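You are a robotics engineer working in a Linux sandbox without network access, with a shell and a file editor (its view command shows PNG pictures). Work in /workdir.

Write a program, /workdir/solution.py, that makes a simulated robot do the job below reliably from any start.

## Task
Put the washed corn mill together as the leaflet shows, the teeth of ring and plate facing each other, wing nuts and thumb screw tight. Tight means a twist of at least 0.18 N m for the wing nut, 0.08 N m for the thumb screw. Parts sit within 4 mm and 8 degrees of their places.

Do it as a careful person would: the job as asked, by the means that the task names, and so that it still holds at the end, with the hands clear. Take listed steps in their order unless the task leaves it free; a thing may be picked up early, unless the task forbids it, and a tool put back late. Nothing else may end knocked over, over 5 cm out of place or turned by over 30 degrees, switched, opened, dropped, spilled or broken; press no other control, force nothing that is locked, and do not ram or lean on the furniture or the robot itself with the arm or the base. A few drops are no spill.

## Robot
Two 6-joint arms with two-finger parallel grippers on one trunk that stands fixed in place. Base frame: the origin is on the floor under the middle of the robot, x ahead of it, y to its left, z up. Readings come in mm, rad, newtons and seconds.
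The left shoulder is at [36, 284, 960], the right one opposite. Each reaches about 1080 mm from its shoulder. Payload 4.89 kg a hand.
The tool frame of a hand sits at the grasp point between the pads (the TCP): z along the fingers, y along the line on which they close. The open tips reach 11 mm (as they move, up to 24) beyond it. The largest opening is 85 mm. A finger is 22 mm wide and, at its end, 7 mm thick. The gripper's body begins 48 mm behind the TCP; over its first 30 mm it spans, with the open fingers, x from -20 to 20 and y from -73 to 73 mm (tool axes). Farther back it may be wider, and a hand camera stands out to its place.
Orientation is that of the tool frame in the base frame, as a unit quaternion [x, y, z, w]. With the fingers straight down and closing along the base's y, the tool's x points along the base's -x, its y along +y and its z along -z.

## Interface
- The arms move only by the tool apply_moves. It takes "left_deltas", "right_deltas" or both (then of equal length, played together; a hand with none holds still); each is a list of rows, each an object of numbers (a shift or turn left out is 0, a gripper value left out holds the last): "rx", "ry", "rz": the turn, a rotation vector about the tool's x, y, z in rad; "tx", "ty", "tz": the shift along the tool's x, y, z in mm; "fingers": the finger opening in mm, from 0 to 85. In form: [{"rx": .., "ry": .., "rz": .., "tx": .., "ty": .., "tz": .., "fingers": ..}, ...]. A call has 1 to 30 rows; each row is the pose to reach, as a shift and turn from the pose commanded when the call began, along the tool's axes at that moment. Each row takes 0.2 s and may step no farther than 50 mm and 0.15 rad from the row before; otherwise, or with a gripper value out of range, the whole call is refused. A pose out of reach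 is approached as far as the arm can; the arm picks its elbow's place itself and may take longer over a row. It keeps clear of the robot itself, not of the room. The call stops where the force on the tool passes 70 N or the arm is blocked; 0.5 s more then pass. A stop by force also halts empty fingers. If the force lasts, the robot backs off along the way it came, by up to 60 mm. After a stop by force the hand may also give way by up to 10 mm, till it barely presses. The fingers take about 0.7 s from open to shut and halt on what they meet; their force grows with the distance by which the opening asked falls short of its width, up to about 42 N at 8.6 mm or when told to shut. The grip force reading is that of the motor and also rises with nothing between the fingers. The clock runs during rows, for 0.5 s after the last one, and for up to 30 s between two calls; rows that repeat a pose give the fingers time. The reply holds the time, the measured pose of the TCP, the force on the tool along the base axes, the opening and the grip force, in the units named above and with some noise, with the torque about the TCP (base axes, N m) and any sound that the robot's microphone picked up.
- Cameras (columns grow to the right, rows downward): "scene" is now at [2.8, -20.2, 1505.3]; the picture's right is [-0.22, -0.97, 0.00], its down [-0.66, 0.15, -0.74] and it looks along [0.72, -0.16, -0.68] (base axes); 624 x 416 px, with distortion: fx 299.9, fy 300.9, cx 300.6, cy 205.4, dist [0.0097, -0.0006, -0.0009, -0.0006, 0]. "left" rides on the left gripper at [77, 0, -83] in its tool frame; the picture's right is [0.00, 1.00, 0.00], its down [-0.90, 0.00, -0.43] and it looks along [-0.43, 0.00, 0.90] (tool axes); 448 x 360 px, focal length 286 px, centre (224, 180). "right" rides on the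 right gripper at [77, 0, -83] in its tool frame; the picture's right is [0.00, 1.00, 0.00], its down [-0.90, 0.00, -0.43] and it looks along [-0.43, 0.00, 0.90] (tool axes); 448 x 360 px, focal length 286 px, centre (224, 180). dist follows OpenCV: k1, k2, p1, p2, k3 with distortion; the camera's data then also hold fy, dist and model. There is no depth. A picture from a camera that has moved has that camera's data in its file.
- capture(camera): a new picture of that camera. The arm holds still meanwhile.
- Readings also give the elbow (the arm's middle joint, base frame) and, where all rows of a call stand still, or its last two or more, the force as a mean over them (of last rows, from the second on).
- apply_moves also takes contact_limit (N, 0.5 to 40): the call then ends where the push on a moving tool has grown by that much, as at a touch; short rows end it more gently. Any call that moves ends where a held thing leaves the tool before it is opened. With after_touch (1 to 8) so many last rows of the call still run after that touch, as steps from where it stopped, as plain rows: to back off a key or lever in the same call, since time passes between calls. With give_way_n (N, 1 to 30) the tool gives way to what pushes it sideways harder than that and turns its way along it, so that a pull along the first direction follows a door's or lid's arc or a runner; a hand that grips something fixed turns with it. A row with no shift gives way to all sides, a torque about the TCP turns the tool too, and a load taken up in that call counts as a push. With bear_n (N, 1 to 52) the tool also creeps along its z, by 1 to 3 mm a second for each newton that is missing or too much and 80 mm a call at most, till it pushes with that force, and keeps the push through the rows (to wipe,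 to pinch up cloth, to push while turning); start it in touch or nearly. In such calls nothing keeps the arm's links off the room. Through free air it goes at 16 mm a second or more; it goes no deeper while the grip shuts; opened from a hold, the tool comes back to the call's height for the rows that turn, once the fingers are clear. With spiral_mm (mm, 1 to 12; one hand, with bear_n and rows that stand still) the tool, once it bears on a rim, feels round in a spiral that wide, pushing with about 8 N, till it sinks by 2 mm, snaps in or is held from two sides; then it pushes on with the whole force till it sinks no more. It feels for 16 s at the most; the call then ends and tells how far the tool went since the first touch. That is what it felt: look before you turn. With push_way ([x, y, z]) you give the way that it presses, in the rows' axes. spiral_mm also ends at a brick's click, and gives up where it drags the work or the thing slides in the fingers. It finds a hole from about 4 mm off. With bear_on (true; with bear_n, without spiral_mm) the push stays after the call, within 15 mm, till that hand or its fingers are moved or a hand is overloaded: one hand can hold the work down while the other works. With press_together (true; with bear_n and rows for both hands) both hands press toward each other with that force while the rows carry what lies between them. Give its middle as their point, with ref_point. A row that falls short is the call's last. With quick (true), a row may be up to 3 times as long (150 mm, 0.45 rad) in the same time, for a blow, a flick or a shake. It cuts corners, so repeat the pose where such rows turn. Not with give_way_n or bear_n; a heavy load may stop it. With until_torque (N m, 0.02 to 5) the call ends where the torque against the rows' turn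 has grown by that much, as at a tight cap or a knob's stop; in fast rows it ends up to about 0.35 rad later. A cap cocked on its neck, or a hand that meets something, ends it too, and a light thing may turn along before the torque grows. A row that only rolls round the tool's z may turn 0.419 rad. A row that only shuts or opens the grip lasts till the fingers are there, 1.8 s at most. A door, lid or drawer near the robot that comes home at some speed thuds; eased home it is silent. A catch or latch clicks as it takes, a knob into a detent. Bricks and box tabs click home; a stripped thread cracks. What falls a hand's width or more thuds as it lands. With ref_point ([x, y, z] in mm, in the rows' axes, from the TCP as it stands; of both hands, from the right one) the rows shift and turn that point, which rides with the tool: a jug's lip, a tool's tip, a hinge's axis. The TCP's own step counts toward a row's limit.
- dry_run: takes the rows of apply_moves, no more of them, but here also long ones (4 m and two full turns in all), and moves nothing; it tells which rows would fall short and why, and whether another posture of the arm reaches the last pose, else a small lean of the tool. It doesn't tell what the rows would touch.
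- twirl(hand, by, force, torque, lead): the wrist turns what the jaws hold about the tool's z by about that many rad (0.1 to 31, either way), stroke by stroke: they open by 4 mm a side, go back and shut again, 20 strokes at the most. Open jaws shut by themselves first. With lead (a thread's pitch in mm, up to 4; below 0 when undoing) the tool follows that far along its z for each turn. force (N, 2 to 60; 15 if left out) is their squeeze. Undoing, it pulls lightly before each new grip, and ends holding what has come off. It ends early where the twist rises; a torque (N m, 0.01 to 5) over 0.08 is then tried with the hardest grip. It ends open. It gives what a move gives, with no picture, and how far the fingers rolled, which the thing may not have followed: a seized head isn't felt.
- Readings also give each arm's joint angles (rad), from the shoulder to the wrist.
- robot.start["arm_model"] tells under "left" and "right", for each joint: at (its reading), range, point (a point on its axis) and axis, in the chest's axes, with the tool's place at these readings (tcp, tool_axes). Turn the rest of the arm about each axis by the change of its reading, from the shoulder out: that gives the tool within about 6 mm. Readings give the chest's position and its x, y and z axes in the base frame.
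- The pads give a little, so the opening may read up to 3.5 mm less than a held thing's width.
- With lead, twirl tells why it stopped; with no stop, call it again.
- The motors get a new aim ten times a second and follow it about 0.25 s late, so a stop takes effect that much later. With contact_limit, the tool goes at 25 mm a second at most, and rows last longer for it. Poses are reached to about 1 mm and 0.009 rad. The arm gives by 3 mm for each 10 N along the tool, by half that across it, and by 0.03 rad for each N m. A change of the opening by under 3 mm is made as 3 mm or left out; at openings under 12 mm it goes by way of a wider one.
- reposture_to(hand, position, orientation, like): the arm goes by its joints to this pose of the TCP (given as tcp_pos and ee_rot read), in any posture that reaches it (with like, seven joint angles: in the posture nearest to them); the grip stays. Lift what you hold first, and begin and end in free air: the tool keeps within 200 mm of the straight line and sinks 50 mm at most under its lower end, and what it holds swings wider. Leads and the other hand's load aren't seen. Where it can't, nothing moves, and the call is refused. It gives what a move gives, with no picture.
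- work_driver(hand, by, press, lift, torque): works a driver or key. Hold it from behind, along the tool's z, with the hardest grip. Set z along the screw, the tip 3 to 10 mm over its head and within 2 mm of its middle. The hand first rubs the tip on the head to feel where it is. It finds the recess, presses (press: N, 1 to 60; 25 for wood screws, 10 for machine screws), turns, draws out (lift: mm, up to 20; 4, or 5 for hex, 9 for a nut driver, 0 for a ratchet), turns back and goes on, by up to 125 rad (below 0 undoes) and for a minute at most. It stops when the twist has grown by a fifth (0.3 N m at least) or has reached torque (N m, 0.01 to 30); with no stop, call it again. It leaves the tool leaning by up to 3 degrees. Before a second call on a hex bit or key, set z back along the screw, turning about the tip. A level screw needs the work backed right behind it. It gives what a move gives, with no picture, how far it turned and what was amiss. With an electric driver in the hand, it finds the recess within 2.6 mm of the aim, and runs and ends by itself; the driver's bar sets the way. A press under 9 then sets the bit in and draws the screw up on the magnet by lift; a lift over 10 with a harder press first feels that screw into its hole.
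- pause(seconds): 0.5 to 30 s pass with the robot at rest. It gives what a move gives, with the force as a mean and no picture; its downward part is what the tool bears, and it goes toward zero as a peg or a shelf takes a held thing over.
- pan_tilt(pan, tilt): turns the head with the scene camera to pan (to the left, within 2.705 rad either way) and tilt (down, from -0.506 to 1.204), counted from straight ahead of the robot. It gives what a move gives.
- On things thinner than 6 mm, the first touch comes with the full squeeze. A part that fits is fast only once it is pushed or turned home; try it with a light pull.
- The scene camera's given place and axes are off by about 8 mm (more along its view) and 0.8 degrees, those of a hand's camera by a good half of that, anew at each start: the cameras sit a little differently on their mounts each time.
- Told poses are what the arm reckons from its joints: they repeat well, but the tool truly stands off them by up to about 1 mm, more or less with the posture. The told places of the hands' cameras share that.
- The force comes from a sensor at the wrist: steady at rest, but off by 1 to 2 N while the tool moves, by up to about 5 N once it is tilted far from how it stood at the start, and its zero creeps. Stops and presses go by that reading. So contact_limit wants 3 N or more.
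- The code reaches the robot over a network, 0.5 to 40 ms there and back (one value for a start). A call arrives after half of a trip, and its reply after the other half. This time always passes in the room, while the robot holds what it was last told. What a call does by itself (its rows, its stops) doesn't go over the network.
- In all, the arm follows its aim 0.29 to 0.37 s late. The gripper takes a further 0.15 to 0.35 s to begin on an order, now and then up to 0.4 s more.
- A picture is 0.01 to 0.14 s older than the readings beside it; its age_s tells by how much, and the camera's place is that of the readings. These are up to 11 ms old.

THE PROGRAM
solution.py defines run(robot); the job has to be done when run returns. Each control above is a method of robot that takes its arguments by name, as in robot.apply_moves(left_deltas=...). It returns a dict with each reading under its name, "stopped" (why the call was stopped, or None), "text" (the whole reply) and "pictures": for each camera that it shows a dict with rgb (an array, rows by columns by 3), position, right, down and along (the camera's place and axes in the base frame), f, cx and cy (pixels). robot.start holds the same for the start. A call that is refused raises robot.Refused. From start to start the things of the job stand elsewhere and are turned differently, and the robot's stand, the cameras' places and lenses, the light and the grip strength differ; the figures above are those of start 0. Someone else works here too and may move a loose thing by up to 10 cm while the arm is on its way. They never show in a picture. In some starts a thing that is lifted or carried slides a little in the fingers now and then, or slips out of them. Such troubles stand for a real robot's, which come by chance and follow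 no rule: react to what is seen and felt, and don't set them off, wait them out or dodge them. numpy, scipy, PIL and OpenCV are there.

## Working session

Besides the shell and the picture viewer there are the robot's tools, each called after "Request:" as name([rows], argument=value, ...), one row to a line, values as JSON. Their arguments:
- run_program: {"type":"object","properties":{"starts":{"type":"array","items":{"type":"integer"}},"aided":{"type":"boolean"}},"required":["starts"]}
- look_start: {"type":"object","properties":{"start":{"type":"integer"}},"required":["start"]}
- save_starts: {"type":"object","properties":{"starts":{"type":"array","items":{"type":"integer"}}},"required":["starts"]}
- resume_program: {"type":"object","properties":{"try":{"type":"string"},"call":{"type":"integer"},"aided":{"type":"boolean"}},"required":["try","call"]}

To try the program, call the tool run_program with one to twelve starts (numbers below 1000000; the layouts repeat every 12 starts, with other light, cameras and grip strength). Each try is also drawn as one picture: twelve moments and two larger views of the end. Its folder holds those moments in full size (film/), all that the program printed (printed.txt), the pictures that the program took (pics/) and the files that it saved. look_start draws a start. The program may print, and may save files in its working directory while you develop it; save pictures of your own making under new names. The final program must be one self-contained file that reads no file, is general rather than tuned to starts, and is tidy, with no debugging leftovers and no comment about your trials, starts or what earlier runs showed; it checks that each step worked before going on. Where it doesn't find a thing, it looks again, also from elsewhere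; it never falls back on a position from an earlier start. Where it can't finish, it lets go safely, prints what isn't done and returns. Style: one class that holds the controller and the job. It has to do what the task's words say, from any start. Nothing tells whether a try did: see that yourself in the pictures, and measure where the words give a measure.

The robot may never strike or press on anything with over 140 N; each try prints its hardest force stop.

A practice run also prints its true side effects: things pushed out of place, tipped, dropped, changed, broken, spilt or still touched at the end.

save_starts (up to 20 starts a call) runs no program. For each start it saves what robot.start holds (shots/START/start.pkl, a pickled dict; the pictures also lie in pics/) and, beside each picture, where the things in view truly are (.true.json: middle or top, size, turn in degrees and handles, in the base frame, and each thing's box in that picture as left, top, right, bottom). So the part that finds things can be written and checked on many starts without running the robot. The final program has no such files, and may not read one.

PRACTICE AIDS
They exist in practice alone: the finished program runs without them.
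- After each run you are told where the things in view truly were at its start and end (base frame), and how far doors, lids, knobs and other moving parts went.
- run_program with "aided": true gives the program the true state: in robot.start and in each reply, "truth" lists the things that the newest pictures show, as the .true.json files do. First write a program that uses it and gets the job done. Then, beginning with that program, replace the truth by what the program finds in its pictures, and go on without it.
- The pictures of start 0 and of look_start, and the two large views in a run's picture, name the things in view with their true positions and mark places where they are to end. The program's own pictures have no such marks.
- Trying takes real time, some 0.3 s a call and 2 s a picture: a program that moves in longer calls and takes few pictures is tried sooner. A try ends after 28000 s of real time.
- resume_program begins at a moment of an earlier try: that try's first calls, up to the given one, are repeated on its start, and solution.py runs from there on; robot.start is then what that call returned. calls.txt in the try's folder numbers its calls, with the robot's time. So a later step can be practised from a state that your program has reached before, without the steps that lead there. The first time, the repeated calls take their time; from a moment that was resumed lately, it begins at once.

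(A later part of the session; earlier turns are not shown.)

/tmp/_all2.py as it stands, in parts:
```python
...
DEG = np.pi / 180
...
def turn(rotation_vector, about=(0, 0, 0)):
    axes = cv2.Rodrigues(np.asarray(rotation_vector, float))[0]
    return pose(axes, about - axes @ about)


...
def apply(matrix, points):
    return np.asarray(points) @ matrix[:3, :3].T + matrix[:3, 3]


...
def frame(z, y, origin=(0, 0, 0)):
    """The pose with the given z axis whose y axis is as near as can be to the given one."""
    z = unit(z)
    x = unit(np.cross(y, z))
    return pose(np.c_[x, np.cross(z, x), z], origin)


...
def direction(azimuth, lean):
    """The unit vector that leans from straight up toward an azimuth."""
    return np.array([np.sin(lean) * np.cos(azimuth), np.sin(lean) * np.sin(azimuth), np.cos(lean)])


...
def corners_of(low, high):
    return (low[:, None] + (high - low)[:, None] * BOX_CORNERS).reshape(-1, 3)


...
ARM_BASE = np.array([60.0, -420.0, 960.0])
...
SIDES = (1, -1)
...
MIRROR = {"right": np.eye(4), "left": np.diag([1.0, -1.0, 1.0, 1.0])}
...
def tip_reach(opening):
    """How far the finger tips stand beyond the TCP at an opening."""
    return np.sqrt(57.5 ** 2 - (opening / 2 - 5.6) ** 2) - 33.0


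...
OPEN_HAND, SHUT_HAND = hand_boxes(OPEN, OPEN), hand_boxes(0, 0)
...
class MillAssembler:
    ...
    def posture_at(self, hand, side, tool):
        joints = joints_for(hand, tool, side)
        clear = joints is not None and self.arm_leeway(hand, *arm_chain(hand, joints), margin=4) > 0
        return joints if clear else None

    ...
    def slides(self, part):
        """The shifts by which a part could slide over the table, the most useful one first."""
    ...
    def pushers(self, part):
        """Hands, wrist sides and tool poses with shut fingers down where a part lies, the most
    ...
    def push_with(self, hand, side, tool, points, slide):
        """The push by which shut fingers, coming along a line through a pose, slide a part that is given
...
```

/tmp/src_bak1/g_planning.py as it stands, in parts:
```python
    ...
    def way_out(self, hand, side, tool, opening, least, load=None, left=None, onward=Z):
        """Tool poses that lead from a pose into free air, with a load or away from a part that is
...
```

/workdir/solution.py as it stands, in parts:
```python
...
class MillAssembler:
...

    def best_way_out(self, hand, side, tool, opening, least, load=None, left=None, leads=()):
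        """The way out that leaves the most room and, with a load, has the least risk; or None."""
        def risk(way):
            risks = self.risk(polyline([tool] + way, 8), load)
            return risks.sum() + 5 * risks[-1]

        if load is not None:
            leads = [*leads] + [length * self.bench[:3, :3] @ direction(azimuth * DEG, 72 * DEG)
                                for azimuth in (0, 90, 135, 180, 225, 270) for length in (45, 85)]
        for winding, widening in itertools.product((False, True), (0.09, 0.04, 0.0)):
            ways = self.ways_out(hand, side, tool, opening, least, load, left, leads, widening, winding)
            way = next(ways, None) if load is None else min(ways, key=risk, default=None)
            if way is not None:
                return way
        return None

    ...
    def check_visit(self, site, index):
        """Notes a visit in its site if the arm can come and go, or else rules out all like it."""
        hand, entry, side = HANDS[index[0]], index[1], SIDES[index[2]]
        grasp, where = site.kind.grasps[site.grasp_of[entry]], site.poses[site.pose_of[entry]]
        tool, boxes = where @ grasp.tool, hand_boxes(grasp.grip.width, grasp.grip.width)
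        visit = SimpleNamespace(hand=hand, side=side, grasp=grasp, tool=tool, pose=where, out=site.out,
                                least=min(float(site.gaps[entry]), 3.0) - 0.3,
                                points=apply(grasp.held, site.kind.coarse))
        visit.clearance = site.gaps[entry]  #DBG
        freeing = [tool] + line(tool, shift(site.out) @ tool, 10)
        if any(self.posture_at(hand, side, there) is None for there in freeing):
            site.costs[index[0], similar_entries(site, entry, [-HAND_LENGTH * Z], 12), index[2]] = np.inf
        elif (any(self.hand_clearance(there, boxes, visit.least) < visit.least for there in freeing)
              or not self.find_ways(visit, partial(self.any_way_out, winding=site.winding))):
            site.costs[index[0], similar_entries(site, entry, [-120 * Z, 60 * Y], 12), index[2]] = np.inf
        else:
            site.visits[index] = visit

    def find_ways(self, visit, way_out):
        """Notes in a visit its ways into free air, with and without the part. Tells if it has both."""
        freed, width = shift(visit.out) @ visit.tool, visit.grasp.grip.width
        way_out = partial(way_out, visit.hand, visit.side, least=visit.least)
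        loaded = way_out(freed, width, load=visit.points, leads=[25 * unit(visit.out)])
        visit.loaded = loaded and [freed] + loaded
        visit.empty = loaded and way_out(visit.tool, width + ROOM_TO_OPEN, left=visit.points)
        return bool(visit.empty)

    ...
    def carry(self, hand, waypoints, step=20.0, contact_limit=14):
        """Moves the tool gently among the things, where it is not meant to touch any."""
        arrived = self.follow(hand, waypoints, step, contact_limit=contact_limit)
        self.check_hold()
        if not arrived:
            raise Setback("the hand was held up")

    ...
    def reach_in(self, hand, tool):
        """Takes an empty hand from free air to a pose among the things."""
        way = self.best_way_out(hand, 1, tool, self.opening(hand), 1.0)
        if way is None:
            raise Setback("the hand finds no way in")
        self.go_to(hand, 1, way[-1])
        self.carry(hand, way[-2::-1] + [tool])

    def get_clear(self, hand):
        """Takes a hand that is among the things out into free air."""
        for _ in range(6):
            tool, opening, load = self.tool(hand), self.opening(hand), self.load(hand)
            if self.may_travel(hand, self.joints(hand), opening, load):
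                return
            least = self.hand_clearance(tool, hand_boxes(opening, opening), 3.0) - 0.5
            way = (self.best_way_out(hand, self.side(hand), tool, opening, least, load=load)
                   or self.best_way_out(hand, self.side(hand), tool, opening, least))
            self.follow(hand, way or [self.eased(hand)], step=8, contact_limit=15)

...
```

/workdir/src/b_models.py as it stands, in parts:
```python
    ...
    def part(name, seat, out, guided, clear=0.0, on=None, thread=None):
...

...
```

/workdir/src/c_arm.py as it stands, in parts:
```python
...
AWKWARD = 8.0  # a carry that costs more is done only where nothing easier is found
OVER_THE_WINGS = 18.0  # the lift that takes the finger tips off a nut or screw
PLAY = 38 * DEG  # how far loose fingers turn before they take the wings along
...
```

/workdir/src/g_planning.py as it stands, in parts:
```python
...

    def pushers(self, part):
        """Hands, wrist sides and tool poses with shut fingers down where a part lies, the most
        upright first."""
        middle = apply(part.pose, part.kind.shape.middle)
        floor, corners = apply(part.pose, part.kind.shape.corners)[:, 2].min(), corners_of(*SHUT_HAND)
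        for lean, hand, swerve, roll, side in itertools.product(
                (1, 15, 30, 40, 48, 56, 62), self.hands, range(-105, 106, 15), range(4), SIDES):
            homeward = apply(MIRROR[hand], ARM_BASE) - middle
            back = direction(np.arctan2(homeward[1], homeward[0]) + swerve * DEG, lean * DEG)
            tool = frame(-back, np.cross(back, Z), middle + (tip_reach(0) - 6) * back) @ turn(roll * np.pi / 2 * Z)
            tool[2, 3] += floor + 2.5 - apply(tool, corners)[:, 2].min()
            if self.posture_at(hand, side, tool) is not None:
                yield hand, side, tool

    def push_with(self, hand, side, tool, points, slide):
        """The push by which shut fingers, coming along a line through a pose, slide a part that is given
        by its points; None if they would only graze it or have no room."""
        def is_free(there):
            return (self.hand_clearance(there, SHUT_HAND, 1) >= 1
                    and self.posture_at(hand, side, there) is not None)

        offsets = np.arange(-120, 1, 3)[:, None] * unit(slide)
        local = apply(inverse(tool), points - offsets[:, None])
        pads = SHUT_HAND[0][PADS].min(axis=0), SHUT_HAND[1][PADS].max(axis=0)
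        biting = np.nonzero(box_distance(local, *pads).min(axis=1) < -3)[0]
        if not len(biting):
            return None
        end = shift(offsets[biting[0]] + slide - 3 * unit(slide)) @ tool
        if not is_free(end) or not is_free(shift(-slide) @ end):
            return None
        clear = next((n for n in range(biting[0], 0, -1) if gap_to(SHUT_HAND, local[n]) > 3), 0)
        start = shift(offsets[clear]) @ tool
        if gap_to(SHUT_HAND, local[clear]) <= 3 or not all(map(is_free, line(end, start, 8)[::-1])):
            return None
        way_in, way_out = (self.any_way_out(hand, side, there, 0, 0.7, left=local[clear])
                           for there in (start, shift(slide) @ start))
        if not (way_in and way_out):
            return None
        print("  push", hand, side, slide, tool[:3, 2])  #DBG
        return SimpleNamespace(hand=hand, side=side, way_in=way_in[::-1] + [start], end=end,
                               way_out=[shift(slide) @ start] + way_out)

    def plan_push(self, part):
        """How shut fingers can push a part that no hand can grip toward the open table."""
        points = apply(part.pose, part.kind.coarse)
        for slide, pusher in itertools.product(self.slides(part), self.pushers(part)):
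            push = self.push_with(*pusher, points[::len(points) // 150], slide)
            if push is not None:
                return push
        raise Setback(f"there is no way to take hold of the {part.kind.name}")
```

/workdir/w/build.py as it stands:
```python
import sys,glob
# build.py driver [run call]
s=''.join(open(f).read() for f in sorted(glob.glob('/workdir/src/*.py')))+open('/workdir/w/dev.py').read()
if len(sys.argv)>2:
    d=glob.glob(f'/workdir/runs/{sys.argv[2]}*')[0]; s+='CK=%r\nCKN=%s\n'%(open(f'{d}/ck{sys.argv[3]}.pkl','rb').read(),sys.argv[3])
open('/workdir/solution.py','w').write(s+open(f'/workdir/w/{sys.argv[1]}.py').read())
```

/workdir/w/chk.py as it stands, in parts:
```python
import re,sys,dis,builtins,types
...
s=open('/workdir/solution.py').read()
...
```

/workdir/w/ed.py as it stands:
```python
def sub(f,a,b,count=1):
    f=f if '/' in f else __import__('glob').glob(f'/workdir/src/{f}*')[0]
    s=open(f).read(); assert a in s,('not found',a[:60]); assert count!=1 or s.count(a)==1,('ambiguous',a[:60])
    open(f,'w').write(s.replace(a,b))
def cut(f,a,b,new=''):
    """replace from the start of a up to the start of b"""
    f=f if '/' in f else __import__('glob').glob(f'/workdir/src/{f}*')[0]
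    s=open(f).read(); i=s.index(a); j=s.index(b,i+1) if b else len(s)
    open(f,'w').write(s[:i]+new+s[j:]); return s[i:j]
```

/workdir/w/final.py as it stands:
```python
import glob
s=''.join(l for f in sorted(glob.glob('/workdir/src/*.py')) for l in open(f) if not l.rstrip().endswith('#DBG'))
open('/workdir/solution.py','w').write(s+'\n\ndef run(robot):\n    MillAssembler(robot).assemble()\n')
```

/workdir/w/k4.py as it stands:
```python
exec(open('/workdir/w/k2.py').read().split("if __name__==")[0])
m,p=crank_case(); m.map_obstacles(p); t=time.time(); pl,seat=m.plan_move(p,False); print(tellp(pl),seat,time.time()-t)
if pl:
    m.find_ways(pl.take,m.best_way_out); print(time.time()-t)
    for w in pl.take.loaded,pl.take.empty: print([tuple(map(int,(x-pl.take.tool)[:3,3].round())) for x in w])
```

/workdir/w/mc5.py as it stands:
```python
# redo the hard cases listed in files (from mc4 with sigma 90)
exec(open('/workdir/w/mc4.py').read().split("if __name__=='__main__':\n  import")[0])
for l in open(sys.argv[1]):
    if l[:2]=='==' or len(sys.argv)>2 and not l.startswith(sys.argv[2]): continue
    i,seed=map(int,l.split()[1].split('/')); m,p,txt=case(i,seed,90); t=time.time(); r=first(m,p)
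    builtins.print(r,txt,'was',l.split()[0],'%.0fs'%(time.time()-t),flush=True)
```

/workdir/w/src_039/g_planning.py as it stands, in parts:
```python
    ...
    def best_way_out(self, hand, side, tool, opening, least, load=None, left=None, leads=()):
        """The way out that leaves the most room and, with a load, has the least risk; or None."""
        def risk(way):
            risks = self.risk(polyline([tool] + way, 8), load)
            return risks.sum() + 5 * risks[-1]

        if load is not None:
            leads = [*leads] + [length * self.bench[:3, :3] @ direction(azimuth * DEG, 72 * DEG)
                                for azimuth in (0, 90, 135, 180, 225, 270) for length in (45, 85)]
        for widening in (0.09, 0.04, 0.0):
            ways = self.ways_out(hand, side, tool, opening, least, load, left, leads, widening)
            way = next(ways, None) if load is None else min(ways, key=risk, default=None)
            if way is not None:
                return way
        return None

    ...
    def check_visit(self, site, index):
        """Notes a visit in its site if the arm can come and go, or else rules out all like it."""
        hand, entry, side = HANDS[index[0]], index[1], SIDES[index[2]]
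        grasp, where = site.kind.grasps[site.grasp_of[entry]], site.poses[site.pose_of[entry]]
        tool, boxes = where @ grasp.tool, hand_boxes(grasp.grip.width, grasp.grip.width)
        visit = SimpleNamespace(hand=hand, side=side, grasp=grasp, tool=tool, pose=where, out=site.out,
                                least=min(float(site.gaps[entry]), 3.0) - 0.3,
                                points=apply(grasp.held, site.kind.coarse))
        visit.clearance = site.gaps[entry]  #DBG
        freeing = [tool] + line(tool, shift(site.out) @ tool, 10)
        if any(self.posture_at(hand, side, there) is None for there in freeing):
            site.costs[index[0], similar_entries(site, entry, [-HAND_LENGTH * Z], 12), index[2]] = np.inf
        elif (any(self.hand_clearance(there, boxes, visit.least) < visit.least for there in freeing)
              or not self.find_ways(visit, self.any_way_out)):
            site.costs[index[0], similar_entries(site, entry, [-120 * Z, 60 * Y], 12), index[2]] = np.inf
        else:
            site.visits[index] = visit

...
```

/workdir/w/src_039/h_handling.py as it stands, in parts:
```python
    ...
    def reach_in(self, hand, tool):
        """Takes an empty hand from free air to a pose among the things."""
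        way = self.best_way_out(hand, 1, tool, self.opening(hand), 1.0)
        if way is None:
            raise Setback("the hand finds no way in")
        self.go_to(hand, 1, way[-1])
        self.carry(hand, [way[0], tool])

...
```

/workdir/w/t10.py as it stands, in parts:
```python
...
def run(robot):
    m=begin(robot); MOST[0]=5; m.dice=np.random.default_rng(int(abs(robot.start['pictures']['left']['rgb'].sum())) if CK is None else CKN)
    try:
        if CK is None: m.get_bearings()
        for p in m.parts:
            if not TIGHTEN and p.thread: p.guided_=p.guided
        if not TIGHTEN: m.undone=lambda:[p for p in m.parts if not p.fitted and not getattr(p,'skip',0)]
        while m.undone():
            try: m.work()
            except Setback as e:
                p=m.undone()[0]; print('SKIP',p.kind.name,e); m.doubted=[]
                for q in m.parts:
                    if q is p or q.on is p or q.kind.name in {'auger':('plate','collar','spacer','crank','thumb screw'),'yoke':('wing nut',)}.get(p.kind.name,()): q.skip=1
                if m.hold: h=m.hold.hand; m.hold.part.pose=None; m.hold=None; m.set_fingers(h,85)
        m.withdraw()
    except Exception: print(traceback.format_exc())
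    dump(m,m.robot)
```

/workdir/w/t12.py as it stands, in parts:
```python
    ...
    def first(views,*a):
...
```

```bash
cd /workdir && export OMP_NUM_THREADS=1 && cp -r src w/src_040 && python - <<'E'
import sys; sys.path.insert(0,'w')
from ed import *
sub('g_','''    def pushers(self, part):
        """Hands, wrist sides and tool poses with shut fingers down where a part lies, the most
        upright first."""
        middle = apply(part.pose, part.kind.shape.middle)
''','''    def pushers(self, part, spot):
        """Hands, wrist sides and tool poses with shut fingers down at a spot where a part lies, the
        most upright first."""
''')
sub('g_','''            homeward = apply(MIRROR[hand], ARM_BASE) - middle
''','''            homeward = apply(MIRROR[hand], ARM_BASE) - spot
''')
sub('g_','np.cross(back, Z), middle + (tip_reach(0) - 6) * back)','np.cross(back, Z), spot + (tip_reach(0) - 6) * back)')
sub('g_','''        points = apply(part.pose, part.kind.coarse)
        for slide, pusher in itertools.product(self.slides(part), self.pushers(part)):
            push = self.push_with(*pusher, points[::len(points) // 150], slide)
            if push is not None:
                return push
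''','''        points, slides = apply(part.pose, part.kind.coarse), self.slides(part)
        for spot in apply(part.pose, part.kind.shape.middle), *self.random.choice(points, 6):
            for slide, pusher in itertools.product(slides, self.pushers(part, spot)):
                push = self.push_with(*pusher, points[::len(points) // 150], slide)
                if push is not None:
                    return push
''')
E
(timeout 570 python w/mc5.py w/hard1.txt NONE > w/o1.txt 2>&1 &) ; timeout 570 python w/mc5.py w/hard2.txt NONE > w/o2.txt 2>&1; sleep 30; cat w/o1.txt w/o2.txt
```

```text
NONE 0/5 L2 auger at [187.  75.] up [1. 0. 0.] was NONE 3s
NONE 0/15 L3 auger at [205.  26.] up [1. 0. 0.] was NONE 3s
NONE 1/8 L3 ring at [179.  49.] up [0. 0. 1.] was NONE 2s
NONE 1/14 L11 ring at [150. -23.] up [0. 0. 1.] was NONE 3s
NONE 1/19 L6 ring at [136.  28.] up [ 0.  0. -1.] was NONE 6s
NONE 1/37 L0 ring at [225.  39.] up [ 0.  0. -1.] was NONE 2s
NONE 1/41 L8 ring at [209. 139.] up [0. 0. 1.] was NONE 2s
wind 2/1 L11 plate at [ 73. -76.] up [1. 0. 0.] was NONE 2s
NONE 2/6 L10 plate at [231.  71.] up [1. 0. 0.] was NONE 2s
NONE 2/13 L9 plate at [103.  35.] up [0. 0. 1.] was NONE 5s
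wind 2/21 L2 plate at [30. 11.] up [ 1.   0.  -0.3] was NONE 2s
NONE 2/43 L2 plate at [203.  27.] up [1.  0.  0.3] was NONE 4s
push 3/38 L2 colla at [91. 24.] up [1. 0. 0.] was NONE 6s
NONE 4/0 L8 yoke at [192. 123.] up [-0.5  0.  -0.9] was NONE 7s
NONE 4/1 L8 yoke at [ 66. -43.] up [-0.5  0.  -0.9] was NONE 11s
NONE 4/5 L0 yoke at [235.  11.] up [ 0.  -0.6 -0.8] was NONE 3s
NONE 4/17 L10 yoke at [151.  50.] up [-0.5  0.  -0.9] was NONE 6s
NONE 4/19 L1 yoke at [ 150. -111.] up [ 0.  -0.6 -0.8] was NONE 6s
push 4/28 L11 yoke at [114.  22.] up [0.  1.  0.1] was NONE 2s
NONE 5/4 L0 wing  at [172.  32.] up [0.3 0.9 0.1] was NONE 3s
NONE 5/5 L7 wing  at [134.  19.] up [ 0.  0. -1.] was NONE 4s
NONE 5/8 L6 wing  at [ 52. -55.] up [ 0.   0.9 -0.5] was NONE 9s
NONE 5/11 L1 wing  at [249.  11.] up [ 0.   0.9 -0.5] was NONE 4s
NONE 5/12 L11 wing  at [174.  34.] up [ 0.  0. -1.] was NONE 3s
NONE 5/16 L2 wing  at [212.  73.] up [0.3 0.9 0.1] was NONE 3s
push 5/18 L9 wing  at [ 192. -122.] up [0. 1. 0.] was NONE 3s
NONE 5/22 L0 wing  at [ 212. -190.] up [0. 0. 1.] was NONE 3s
NONE 5/24 L2 wing  at [188. -61.] up [-0.3  0.9  0.1] was NONE 3s
NONE 5/26 L0 wing  at [233. -39.] up [ 0.  0. -1.] was NONE 2s
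wind 5/29 L0 wing  at [115.  16.] up [0. 0. 1.] was NONE 0s
NONE 5/35 L2 wing  at [27. 55.] up [0. 1. 0.] was NONE 18s
NONE 5/42 L2 wing  at [177. -52.] up [ 0.  0. -1.] was NONE 4s
NONE 5/45 L6 wing  at [221.  28.] up [0.3 0.9 0.1] was NONE 3s
NONE 7/33 L9 space at [ 52. -27.] up [1. 0. 0.] was NONE 18s
push 8/2 L0 crank at [ 232. -126.] up [ 0. -1.  0.] was NONE 4s
NONE 9/2 L1 thumb at [ 124. -159.] up [0.  0.9 0.3] was NONE 10s
NONE 9/6 L7 thumb at [43. 13.] up [ 0.4  0.9 -0.2] was NONE 10s
NONE 9/15 L8 thumb at [202. -28.] up [ 0.4  0.9 -0.2] was NONE 3s
NONE 9/48 L7 thumb at [  -1. -106.] up [0. 0. 1.] was NONE 47s
push 11/2 L1 lid at [170. -31.] up [0. 0. 1.] was NONE 3s
push 11/6 L10 lid at [ 97. -18.] up [ 0.  0. -1.] was NONE 5s
push 11/11 L3 lid at [109. -45.] up [ 0.  0. -1.] was NONE 4s
wind 11/15 L6 lid at [145. -61.] up [ 0.5  0.  -0.9] was NONE 4s
NONE 11/17 L7 lid at [ 75. -11.] up [ 0.5  0.  -0.9] was NONE 10s
push 11/18 L11 lid at [157.  43.] up [ 0.  0. -1.] was NONE 4s
NONE 11/23 L1 lid at [ 101. -102.] up [ 0.  0. -1.] was NONE 6s
NONE 11/24 L9 lid at [201.  33.] up [0. 0. 1.] was NONE 3s
NONE 11/29 L5 lid at [ 81. -18.] up [ 0.  0. -1.] was NONE 7s
NONE 11/33 L1 lid at [ 128. -142.] up [ 0.5  0.  -0.9] was NONE 5s
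push 11/38 L9 lid at [  36. -194.] up [ 0.5  0.  -0.9] was NONE 9s
NONE 11/40 L6 lid at [144.  -1.] up [ 0.5  0.  -0.9] was NONE 4s
NONE 11/44 L3 lid at [125. -49.] up [ 0.5  0.  -0.9] was NONE 7s
NONE 11/45 L8 lid at [125. -47.] up [ 0.5  0.  -0.9] was NONE 5s
NONE 12/5 L0 cup at [ 214. -123.] up [1.  0.  0.2] was NONE 3s
NONE 12/8 L2 cup at [109.  37.] up [ 0.  0. -1.] was NONE 5s
```

```bash
cd /workdir && export OMP_NUM_THREADS=1 && python - <<'E'
import sys; sys.path.insert(0,'w')
from ed import *
cut('g_','    def pushers(self','    def push_with','''    def pushers(self, part, spot, twist):
        """Hands, wrist sides and tool poses with shut fingers down at a spot where a part lies, the
        most upright first. The hand is rolled by the twist and any number of quarter turns."""
        floor, corners = apply(part.pose, part.kind.shape.corners)[:, 2].min(), corners_of(*SHUT_HAND)
        for lean, hand, swerve, roll, side in itertools.product(
                PUSH_LEANS, self.hands, range(-105, 106, 15), twist + np.arange(4) * np.pi / 2, SIDES):
            homeward = apply(MIRROR[hand], ARM_BASE) - spot
            back = direction(np.arctan2(homeward[1], homeward[0]) + swerve * DEG, lean * DEG)
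            tool = frame(-back, np.cross(back, Z), spot + (tip_reach(0) - 6) * back) @ turn(roll * Z)
            tool[2, 3] += floor + 2.5 - apply(tool, corners)[:, 2].min()
            if self.posture_at(hand, side, tool) is not None:
                yield hand, side, tool

''')
sub('c_','''OVER_THE_WINGS =''','''PUSH_LEANS = 1, 15, 30, 40, 48, 56, 62, 68  # of shut fingers that push a part, in degrees
OVER_THE_WINGS =''')
sub('g_','''        for spot in apply(part.pose, part.kind.shape.middle), *self.random.choice(points, 6):
            for slide, pusher in itertools.product(slides, self.pushers(part, spot)):
                push = self.push_with(*pusher, points[::len(points) // 150], slide)
                if push is not None:
                    return push
''','''        spot, twist = apply(part.pose, part.kind.shape.middle), 0.0
        for _ in range(8):
            for slide, pusher in itertools.product(slides, self.pushers(part, spot, twist)):
                push = self.push_with(*pusher, points[::len(points) // 150], slide)
                if push is not None:
                    return push
            spot, twist = self.random.choice(points), self.random.uniform(0, np.pi / 2)
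''')
sub('g_','''        """How shut fingers can push a part that no hand can grip toward the open table."""''','''        """How shut fingers can push a part that no hand can grip toward the open table, at its middle
        or else anywhere."""''')
E
cp w/o1.txt w/hard1.txt; cp w/o2.txt w/hard2.txt
(timeout 570 python w/mc5.py w/hard1.txt NONE > w/o1.txt 2>&1 &) ; timeout 570 python w/mc5.py w/hard2.txt NONE > w/o2.txt 2>&1; sleep 30; cat w/o1.txt w/o2.txt
```

```text
NONE 0/5 L2 auger at [187.  75.] up [1. 0. 0.] was NONE 5s
NONE 0/15 L3 auger at [205.  26.] up [1. 0. 0.] was NONE 6s
NONE 1/8 L3 ring at [179.  49.] up [0. 0. 1.] was NONE 6s
NONE 1/14 L11 ring at [150. -23.] up [0. 0. 1.] was NONE 8s
NONE 1/19 L6 ring at [136.  28.] up [ 0.  0. -1.] was NONE 7s
NONE 1/37 L0 ring at [225.  39.] up [ 0.  0. -1.] was NONE 3s
NONE 1/41 L8 ring at [209. 139.] up [0. 0. 1.] was NONE 4s
NONE 2/6 L10 plate at [231.  71.] up [1. 0. 0.] was NONE 4s
NONE 2/13 L9 plate at [103.  35.] up [0. 0. 1.] was NONE 6s
NONE 2/43 L2 plate at [203.  27.] up [1.  0.  0.3] was NONE 5s
push 4/0 L8 yoke at [192. 123.] up [-0.5  0.  -0.9] was NONE 5s
NONE 4/1 L8 yoke at [ 66. -43.] up [-0.5  0.  -0.9] was NONE 14s
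NONE 4/5 L0 yoke at [235.  11.] up [ 0.  -0.6 -0.8] was NONE 3s
NONE 4/17 L10 yoke at [151.  50.] up [-0.5  0.  -0.9] was NONE 5s
NONE 4/19 L1 yoke at [ 150. -111.] up [ 0.  -0.6 -0.8] was NONE 7s
NONE 5/4 L0 wing  at [172.  32.] up [0.3 0.9 0.1] was NONE 3s
NONE 5/5 L7 wing  at [134.  19.] up [ 0.  0. -1.] was NONE 5s
NONE 5/8 L6 wing  at [ 52. -55.] up [ 0.   0.9 -0.5] was NONE 12s
NONE 5/11 L1 wing  at [249.  11.] up [ 0.   0.9 -0.5] was NONE 3s
NONE 5/12 L11 wing  at [174.  34.] up [ 0.  0. -1.] was NONE 4s
NONE 5/16 L2 wing  at [212.  73.] up [0.3 0.9 0.1] was NONE 3s
NONE 5/22 L0 wing  at [ 212. -190.] up [0. 0. 1.] was NONE 4s
NONE 5/24 L2 wing  at [188. -61.] up [-0.3  0.9  0.1] was NONE 4s
NONE 5/26 L0 wing  at [233. -39.] up [ 0.  0. -1.] was NONE 3s
NONE 5/35 L2 wing  at [27. 55.] up [0. 1. 0.] was NONE 24s
NONE 5/42 L2 wing  at [177. -52.] up [ 0.  0. -1.] was NONE 5s
NONE 5/45 L6 wing  at [221.  28.] up [0.3 0.9 0.1] was NONE 3s
push 7/33 L9 space at [ 52. -27.] up [1. 0. 0.] was NONE 16s
push 9/2 L1 thumb at [ 124. -159.] up [0.  0.9 0.3] was NONE 2s
NONE 9/6 L7 thumb at [43. 13.] up [ 0.4  0.9 -0.2] was NONE 11s
NONE 9/15 L8 thumb at [202. -28.] up [ 0.4  0.9 -0.2] was NONE 3s
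NONE 9/48 L7 thumb at [  -1. -106.] up [0. 0. 1.] was NONE 56s
push 11/17 L7 lid at [ 75. -11.] up [ 0.5  0.  -0.9] was NONE 12s
NONE 11/23 L1 lid at [ 101. -102.] up [ 0.  0. -1.] was NONE 8s
NONE 11/24 L9 lid at [201.  33.] up [0. 0. 1.] was NONE 4s
push 11/29 L5 lid at [ 81. -18.] up [ 0.  0. -1.] was NONE 4s
NONE 11/33 L1 lid at [ 128. -142.] up [ 0.5  0.  -0.9] was NONE 6s
push 11/40 L6 lid at [144.  -1.] up [ 0.5  0.  -0.9] was NONE 3s
NONE 11/44 L3 lid at [125. -49.] up [ 0.5  0.  -0.9] was NONE 9s
NONE 11/45 L8 lid at [125. -47.] up [ 0.5  0.  -0.9] was NONE 8s
NONE 12/5 L0 cup at [ 214. -123.] up [1.  0.  0.2] was NONE 3s
NONE 12/8 L2 cup at [109.  37.] up [ 0.  0. -1.] was NONE 6s
```

```bash
cd /workdir && export OMP_NUM_THREADS=1 && python - <<'E'
import sys; sys.path.insert(0,'w')
from ed import *
sub('g_','''    def best_way_out(self, hand, side, tool, opening, least, load=None, left=None, leads=()):''','''    def best_way_out(self, hand, side, tool, opening, least, load=None, left=None, leads=(), winding=False):''')
sub('g_','''        for winding, widening in itertools.product((False, True), (0.09, 0.04, 0.0)):
''','''        for widening in (0.09, 0.04, 0.0):
''')
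sub('g_','or not self.find_ways(visit, partial(self.any_way_out, winding=site.winding))):','or not self.find_ways(visit, self.any_way_out)):')
sub('g_','''                                least=min(float(site.gaps[entry]), 3.0) - 0.3,
''','''                                least=min(float(site.gaps[entry]), 3.0) - 0.3, winding=site.winding,
''')
sub('g_','partial(way_out, visit.hand, visit.side, least=visit.least)','partial(way_out, visit.hand, visit.side, least=visit.least, winding=visit.winding)')
sub('h_','''            way = (self.best_way_out(hand, self.side(hand), tool, opening, least, load=load)
                   or self.best_way_out(hand, self.side(hand), tool, opening, least))
''','''            way_out = partial(self.best_way_out, hand, self.side(hand), tool, opening, least)
            way = way_out(load) or way_out(load, winding=True) or way_out()
''')
sub('h_','self.carry(hand, way[-2::-1] + [tool])','self.carry(hand, [way[0], tool])')
E
python w/k4.py | cut -c1-200; cat src/i_threads.py; python w/final.py; python w/chk.py; awk 'length>120' solution.py | wc -l
```

```text
  chain 3 r 7.4 w8 ox0 d7.0 | lean1 az49 s1 c6.0 | lean1 az-119 s1 c6.0 >> l 9.9 w24 ox0 d7.0 | lean30 az153 s1 c3.6 | lean60 az31 s1 c6.0 >> r 3.8 w26 ox4 d7.0 | lean38 az-59 s1 c6.0 | lean49 az-89 s
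r 7.4 w8 ox0 d7.0 | lean1 az49 s1 c6.0 | lean1 az-119 s1 c6.0 False 5.252421140670776
5.532819986343384
[(0, 0, 6), (0, 0, 12), (6, 0, 18), (6, 0, 24), (6, 0, 30), (6, 0, 36), (6, 0, 42), (12, 0, 48), (12, 0, 54), (12, 0, 60), (12, 0, 66), (12, 0, 72), (12, 0, 78), (6, 0, 84), (6, 0, 90), (0, 0, 96), (-
[(0, 0, 6), (0, 0, 12), (6, 0, 18), (6, 0, 24), (6, 0, 30), (12, 0, 36), (12, 0, 42), (12, 0, 48), (12, 0, 54), (12, 0, 60), (12, 0, 66), (12, 0, 72), (12, 0, 78), (6, 0, 84), (6, 0, 90), (0, 0, 96), 

    # -------------------------------------------------------------------------------- threads

    def plan_turning(self, part):
        """A hand and a tool pose, as upright as can be, in which the fingers straddle the seated
        nut or screw and the wrist has a whole stroke before it."""
        thread, options = part.thread, []
        centre = self.seat_of(part)[0][:3, 3] + thread.high * Z
        for lean, hand, swerve in itertools.product(np.arange(0, 25, 2), self.hands, (0, 0.4, -0.4, 1, -1)):
            homeward = apply(MIRROR[hand], ARM_BASE) - centre
            back = direction(np.arctan2(homeward[1], homeward[0]) + swerve, lean * DEG)
            tool = frame(-back, Y, centre + (tip_reach(thread.fork) + thread.low - thread.high) * back)
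            joints = joints_for(hand, tool)
            if joints is not None:
                unwound = joints[5] * (1 if hand == "left" else -1) - STROKE / 2
                options.append((lean + 6 * strain(joints), hand, tool @ turn(unwound * Z)))
        boxes = hand_boxes(thread.fork, thread.fork)
        for _, hand, start in sorted(options, key=by_score):
            tools = [shift(height * Z) @ start @ turn(roll * Z) @ shift(-lift * Z)
                     for roll in np.linspace(0, STROKE, 12) for height, lift in ((0, 0), (8, OVER_THE_WINGS))]
            if all(self.posture_at(hand, 1, tool) is not None and self.hand_clearance(tool, boxes, 2) >= 2
                   for tool in tools):
                print("  turning", hand, round(np.arccos(-start[2, 2]) / DEG), joints_for(hand, start))  #DBG
                return hand, start
        raise Setback(f"no hand can turn the {part.kind.name}")

    def twist(self, hand, centre):
        """The torque with which a part on an upright thread resists being tightened."""
        return (self.torque(hand) + np.cross(self.tool(hand)[:3, 3] - centre, self.force(hand)) / 1000)[2]

    def roll(self, hand, angle, step=0.39, **options):
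        """Rolls the tool round its fingers. Gives the angle by which it fell short."""
        goal, count = self.aim[hand] @ turn(angle * Z), int(abs(angle) / step) + 1
        self.send(hand, [goal @ turn(-left * Z) for left in np.linspace(angle, 0, count + 1)[1:]], **options)
        return wrap(turn_of(inverse(self.aim[hand]) @ goal)[2] - angle / 2) + angle / 2

    def turn_firmly(self, part, hand):
        """Grips the wings and turns them bit by bit until they resist well beyond what counts as
        tight. Gives the angle turned."""
        thread, centre, angle = part.thread, part.pose[:3, 3], 0.0
        self.follow(hand, [self.aim[hand] @ shift((thread.low - thread.high) * Z)])
        at_rest = self.twist(hand, centre)
        self.set_fingers(hand, 0)
        while angle < PLAY and (twist := self.twist(hand, centre) - at_rest) < 1.9 * thread.twist:
            bit = 0.04 if twist < 1.3 * thread.twist else 0.02
            angle += bit
            self.send(hand, [self.aim[hand] @ turn(bit * Z)] * 3)
            print("   firm", round(angle, 2), round(self.twist(hand, centre) - at_rest, 3), self.torque(hand), self.force(hand), self.opening(hand))  #DBG
        reached = self.twist(hand, centre)
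        self.set_fingers(hand, thread.fork)
        part.tight = reached - self.twist(hand, centre) > 1.5 * thread.twist
        print("   released", reached - self.twist(hand, centre))  #DBG
        return angle

    def tighten(self, part):
        """Runs a nut or screw down between loose fingers, half a turn to the stroke, and turns it
        tight."""
        thread, seat = part.thread, self.seat_of(part)[0]
        self.map_obstacles(part)
        hand, start = self.plan_turning(part)
        start = shift((part.pose - seat)[:3, 3] * (0.5, 0.5, 0)) @ start
        wings = start[:3, :3].T @ part.pose[:3, 0]
        angle, height = np.arctan2(wings[1], wings[0]) % np.pi, part.pose[2, 3] - seat[2, 3]
        over = shift(-OVER_THE_WINGS * Z)
        self.map_obstacles()
        self.set_fingers(hand, thread.fork)
        self.reach_in(hand, shift(height * Z) @ start @ turn(angle * Z) @ over)
        for _ in range(26):
            tool = shift(height * Z) @ start @ turn(angle * Z)
            self.carry(hand, [tool], step=5, contact_limit=8)
            short = self.roll(hand, STROKE - angle, 0.36 if height > 2 else 0.15, until_torque=0.7 * thread.twist)
            print("   stroke", round(height, 1), round(angle / DEG), round(short / DEG), self.force(hand), self.torque(hand), self.opening(hand))  #DBG
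            turned = np.pi - angle - short
            if self.state["stopped"]:
                turned = max(turned, 0.0)
                self.roll(hand, angle + turned - (STROKE - short))
                turned += self.turn_firmly(part, hand)
                short = STROKE - angle - turned
            angle = (angle + turned + 0.05) % np.pi - 0.05
            height = 0.0 if part.tight else max(height - thread.pitch * turned / (2 * np.pi), 0.0)
            part.pose = frame(Z, (start @ turn(angle * Z))[:3, 1], (*part.pose[:2, 3], seat[2, 3] + height))
            self.follow(hand, [self.aim[hand] @ over])
            if part.tight:
                break
            self.roll(hand, angle - (STROKE - short))
        self.get_clear(hand)
        if not part.tight:
            raise Setback(f"the {part.kind.name} does not get tight")
undefined set() unused []
0
```

```bash
cd /workdir; sed -i 's/^DROPS=2/DROPS=1/; s/MOST\[0\]=5/MOST[0]=8/' w/t10.py && python w/build.py t10 && python w/chk.py; cat w/dr.sh
```

```text
undefined {'CKN'} unused ['assemble', 'true_world']
#!/bin/bash
for d in /workdir/runs/$1*; do echo "== ${d##*/} $(grep checkpoint $d/log.txt | tail -1 | cut -c14-)"; grep -E "^DROP|^LANDED|^SKIP|^Setback|Error" $d/log.txt | grep -v "slipped out" | sed -E 's/\.0?([] ,])/\1/g; s/array//; s/None//; s/[(),]//g; s/^LANDED drop([0-9]+) [a-z ]+/->\1/; s/^DROP (.*) from/@\1/; s/^Setback: (the )?/!/; s/dev limit//' | tr '\n' ' ' | tr '@' '\n'; echo; done
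```

Request:
run_program(starts=[132,133,134,135,136,142], aided=true)

```text
start 132: the program ran to its end; ended at 3052 s after 1234 calls; force stops 0; side effects: none; picture: runs/041_start132/film.png
truly, at the start (base frame, mm): feed auger middle [774.0, 169.0, 756.0], turned 88.0 degrees; grinding ring middle [673.0, -9.0, 777.0], turned -90.0 degrees; grinding plate middle [889.0, 70.0, 754.0], turned 106.0 degrees; brass collar middle [649.0, -161.0, 759.0], turned -79.0 degrees; yoke middle [863.0, 186.0, 758.0], turned 142.0 degrees; nylon spacer middle [1014.0, -107.0, 753.0], turned 3.0 degrees; crank middle [925.0, -359.0, 830.0], turned -90.0 degrees; hopper middle [777.0, -514.0, 778.0], turned -175.0 degrees; wooden hopper lid middle [864.0, -239.0, 757.0], turned 17.0 degrees; small enamel cup middle [769.0, -6.0, 757.0], turned -33.0 degrees; wing nut middle [716.0, -281.0, 747.0], turned -5.0 degrees; wing nut middle [872.0, -399.0, 747.0], turned 33.0 degrees; thumb screw middle [937.0, -430.0, 746.0], turned 126.0 degrees
truly, at the end (base frame, mm): grinding ring middle [880.0, -26.0, 889.0], turned -90.0 degrees; grinding plate middle [880.0, -13.0, 888.0], turned -89.0 degrees; brass collar middle [880.0, 4.0, 888.0], turned 90.0 degrees; yoke middle [880.0, 41.0, 884.0], turned -90.0 degrees; nylon spacer middle [880.0, -141.0, 889.0], turned 90.0 degrees; crank middle [880.0, -187.0, 845.0], turned -89.0 degrees; hopper middle [879.0, -75.0, 954.0], turned -11.0 degrees; wooden hopper lid middle [879.0, -75.0, 1002.0], turned -9.0 degrees; small enamel cup middle [881.0, -9.0, 769.0], turned 106.0 degrees; wing nut middle [932.0, 28.0, 886.0], turned 142.0 degrees; wing nut middle [828.0, 28.0, 892.0], turned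 162.0 degrees; thumb screw middle [880.0, -158.0, 919.0], turned 98.0 degrees

start 133: the program ran to its end; ended at 7387 s after 2808 calls; force stops 0; side effects: cm hopper on the floor; cm hopper was dropped, not set down; cm yoke was dropped, not set down; cm ring was dropped, not set down; picture: runs/041_start133/film.png
truly, at the start (base frame, mm): feed auger middle [676.0, 335.0, 764.0], turned -90.0 degrees; grinding ring middle [673.0, 191.0, 777.0], turned -90.0 degrees; grinding plate middle [653.0, -95.0, 757.0], turned -3.0 degrees; brass collar middle [744.0, 16.0, 751.0], turned -14.0 degrees; yoke middle [882.0, 390.0, 758.0], turned 117.0 degrees; nylon spacer middle [746.0, 368.0, 753.0], turned -175.0 degrees; crank middle [925.0, -159.0, 830.0], turned -90.0 degrees; hopper middle [833.0, -215.0, 778.0], turned -96.0 degrees; wooden hopper lid middle [935.0, 0.0, 757.0], turned 108.0 degrees; small enamel cup middle [774.0, 251.0, 757.0], turned -86.0 degrees; wing nut middle [745.0, 166.0, 747.0], turned -64.0 degrees; wing nut middle [632.0, -242.0, 747.0], turned 172.0 degrees; thumb screw middle [730.0, -123.0, 746.0], turned 42.0 degrees
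truly, at the end (base frame, mm): feed auger middle [880.0, 120.0, 889.0], turned -90.0 degrees; grinding plate middle [880.0, 187.0, 888.0], turned -91.0 degrees; yoke middle [881.0, 241.0, 884.0], turned -90.0 degrees; nylon spacer middle [880.0, 59.0, 889.0], turned 90.0 degrees; crank middle [880.0, 13.0, 845.0], turned -90.0 degrees; hopper middle [480.0, 415.0, 31.0], turned -168.0 degrees; wooden hopper lid middle [735.0, 15.0, 762.0], turned 75.0 degrees; small enamel cup middle [763.0, 202.0, 757.0], turned -44.0 degrees; wing nut middle [932.0, 228.0, 886.0], turned -170.0 degrees; wing nut middle [828.0, 228.0, 886.0], turned 90.0 degrees; thumb screw middle [880.0, 42.0, 919.0], turned -91.0 degrees

start 134: the program ran to its end; ended at 3223 s after 1286 calls; force stops 0; side effects: none; picture: runs/041_start134/film.png
truly, at the start (base frame, mm): feed auger middle [676.0, -65.0, 764.0], turned -90.0 degrees; grinding ring middle [673.0, -209.0, 777.0], turned -90.0 degrees; grinding plate middle [713.0, -331.0, 756.0], turned 180.0 degrees; brass collar middle [749.0, -146.0, 751.0], turned 13.0 degrees; yoke middle [877.0, -26.0, 758.0], turned 124.0 degrees; nylon spacer middle [790.0, -207.0, 753.0], turned -160.0 degrees; crank middle [925.0, -559.0, 830.0], turned -90.0 degrees; hopper middle [767.0, -593.0, 778.0], turned -107.0 degrees; wooden hopper lid middle [856.0, -445.0, 757.0], turned -90.0 degrees; small enamel cup middle [740.0, -37.0, 757.0], turned -14.0 degrees; wing nut middle [939.0, -462.0, 747.0], turned 86.0 degrees; wing nut middle [942.0, -422.0, 747.0], turned -168.0 degrees; new brass impeller middle [700.0, 230.0, 752.0], turned -90.0 degrees
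truly, at the end (base frame, mm): grinding ring middle [880.0, -226.0, 890.0], turned -90.0 degrees; grinding plate middle [880.0, -213.0, 889.0], turned -89.0 degrees; brass collar middle [879.0, -195.0, 888.0], turned -90.0 degrees; yoke middle [880.0, -159.0, 884.0], turned -90.0 degrees; crank middle [879.0, -388.0, 845.0], turned -91.0 degrees; hopper middle [880.0, -275.0, 954.0], turned 84.0 degrees; wooden hopper lid middle [879.0, -275.0, 1002.0], turned -69.0 degrees; small enamel cup middle [881.0, -209.0, 769.0], turned -97.0 degrees; wing nut middle [932.0, -172.0, 886.0], turned 97.0 degrees; wing nut middle [828.0, -172.0, 886.0], turned 52.0 degrees; thumb screw middle [880.0, -359.0, 919.0], turned 94.0 degrees

start 135: the program ran to its end; ended at 7428 s after 2458 calls; force stops 0; side effects: cm collar on the floor; picture: runs/041_start135/film.png
truly, at the start (base frame, mm): feed auger middle [704.0, -54.0, 764.0], turned 175.0 degrees; grinding ring middle [673.0, -109.0, 777.0], turned -90.0 degrees; grinding plate middle [673.0, 70.0, 776.0], turned -173.0 degrees; brass collar middle [604.0, 39.0, 750.0], turned -58.0 degrees; yoke middle [780.0, 121.0, 758.0], turned 54.0 degrees; nylon spacer middle [628.0, -222.0, 753.0], turned 106.0 degrees; crank middle [925.0, -459.0, 830.0], turned -90.0 degrees; hopper middle [741.0, -451.0, 778.0], turned 108.0 degrees; wooden hopper lid middle [868.0, -310.0, 757.0], turned 180.0 degrees; small enamel cup middle [947.0, -19.0, 757.0], turned -98.0 degrees; wing nut middle [617.0, -167.0, 747.0], turned -133.0 degrees; wing nut middle [722.0, -217.0, 747.0], turned 128.0 degrees; thumb screw middle [839.0, -545.0, 746.0], turned -50.0 degrees
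truly, at the end (base frame, mm): feed auger middle [880.0, -179.0, 889.0], turned -90.0 degrees; grinding ring middle [880.0, -126.0, 889.0], turned -90.0 degrees; grinding plate middle [880.0, -112.0, 888.0], turned -90.0 degrees; yoke middle [879.0, -58.0, 884.0], turned -90.0 degrees; nylon spacer middle [1101.0, -251.0, 748.0], turned 98.0 degrees; crank middle [880.0, -280.0, 845.0], turned -90.0 degrees; hopper middle [880.0, -176.0, 954.0], turned -130.0 degrees; wooden hopper lid middle [879.0, -176.0, 1002.0], turned 16.0 degrees; small enamel cup middle [880.0, -110.0, 769.0], turned -135.0 degrees; wing nut middle [932.0, -72.0, 886.0], turned -154.0 degrees; wing nut middle [828.0, -72.0, 886.0], turned 89.0 degrees; thumb screw middle [818.0, -566.0, 746.0], turned -64.0 degrees

start 136: the program ran to its end; ended at 3725 s after 1589 calls; force stops 0; side effects: none; picture: runs/041_start136/film.png
truly, at the start (base frame, mm): feed auger middle [351.0, 564.0, 764.0], turned -49.0 degrees; grinding ring middle [517.0, 435.0, 777.0], turned -45.0 degrees; grinding plate middle [639.0, 337.0, 759.0], turned -50.0 degrees; brass collar middle [548.0, 528.0, 751.0], turned -11.0 degrees; yoke middle [611.0, 724.0, 758.0], turned 85.0 degrees; nylon spacer middle [865.0, 213.0, 753.0], turned 70.0 degrees; crank middle [943.0, 365.0, 830.0], turned -45.0 degrees; hopper middle [841.0, 491.0, 778.0], turned -54.0 degrees; wooden hopper lid middle [760.0, 364.0, 757.0], turned -89.0 degrees; small enamel cup middle [488.0, 587.0, 757.0], turned -35.0 degrees; wing nut middle [647.0, 419.0, 747.0], turned -52.0 degrees; wing nut middle [578.0, 359.0, 755.0], turned -96.0 degrees; thumb screw middle [794.0, 122.0, 746.0], turned -51.0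 degrees
truly, at the end (base frame, mm): feed auger middle [713.0, 531.0, 889.0], turned -45.0 degrees; grinding ring middle [676.0, 568.0, 889.0], turned -45.0 degrees; grinding plate middle [666.0, 578.0, 888.0], turned -45.0 degrees; brass collar middle [654.0, 591.0, 888.0], turned 134.0 degrees; yoke middle [629.0, 616.0, 884.0], turned -45.0 degrees; nylon spacer middle [757.0, 487.0, 889.0], turned 135.0 degrees; crank middle [789.0, 454.0, 845.0], turned -45.0 degrees; hopper middle [710.0, 534.0, 954.0], turned 35.0 degrees; wooden hopper lid middle [709.0, 533.0, 1002.0], turned -16.0 degrees; small enamel cup middle [469.0, 606.0, 757.0], turned -16.0 degrees; wing nut middle [601.0, 570.0, 886.0], turned 138.0 degrees; wing nut middle [674.0, 644.0, 886.0], turned 8.0 degrees; thumb screw middle [769.0, 475.0, 919.0], turned 136.0 degrees; new brass impeller middle [226.0, 764.0, 752.0], turned -45.0 degrees

start 142: the program ran to its end; ended at 2909 s after 1210 calls; force stops 0; side effects: none; picture: runs/041_start142/film.png
truly, at the start (base frame, mm): feed auger middle [652.0, 104.0, 764.0], turned 68.0 degrees; grinding ring middle [673.0, -109.0, 777.0], turned -90.0 degrees; grinding plate middle [979.0, -293.0, 749.0], turned 148.0 degrees; brass collar middle [688.0, -371.0, 759.0], turned -100.0 degrees; yoke middle [777.0, 79.0, 758.0], turned -154.0 degrees; nylon spacer middle [737.0, -424.0, 753.0], turned 3.0 degrees; crank middle [925.0, -459.0, 830.0], turned -90.0 degrees; hopper middle [833.0, -517.0, 778.0], turned -67.0 degrees; wooden hopper lid middle [839.0, -303.0, 757.0], turned 172.0 degrees; small enamel cup middle [885.0, 116.0, 757.0], turned 13.0 degrees; wing nut middle [647.0, -311.0, 755.0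], turned 132.0 degrees; wing nut middle [707.0, -158.0, 755.0], turned 111.0 degrees; thumb screw middle [645.0, -547.0, 746.0], turned 94.0 degrees
truly, at the end (base frame, mm): grinding ring middle [880.0, -127.0, 889.0], turned -90.0 degrees; grinding plate middle [880.0, -113.0, 888.0], turned -90.0 degrees; brass collar middle [880.0, -96.0, 888.0], turned -90.0 degrees; yoke middle [881.0, -58.0, 884.0], turned -90.0 degrees; nylon spacer middle [880.0, -241.0, 889.0], turned -90.0 degrees; crank middle [880.0, -288.0, 845.0], turned -90.0 degrees; hopper middle [880.0, -176.0, 954.0], turned 54.0 degrees; wooden hopper lid middle [879.0, -175.0, 1002.0], turned 3.0 degrees; small enamel cup middle [880.0, -109.0, 769.0], turned -70.0 degrees; wing nut middle [932.0, -72.0, 886.0], turned 79.0 degrees; wing nut middle [828.0, -72.0, 892.0], turned 18.0 degrees; thumb screw middle [880.0, -258.0, 919.0], turned 91.0 degrees
```

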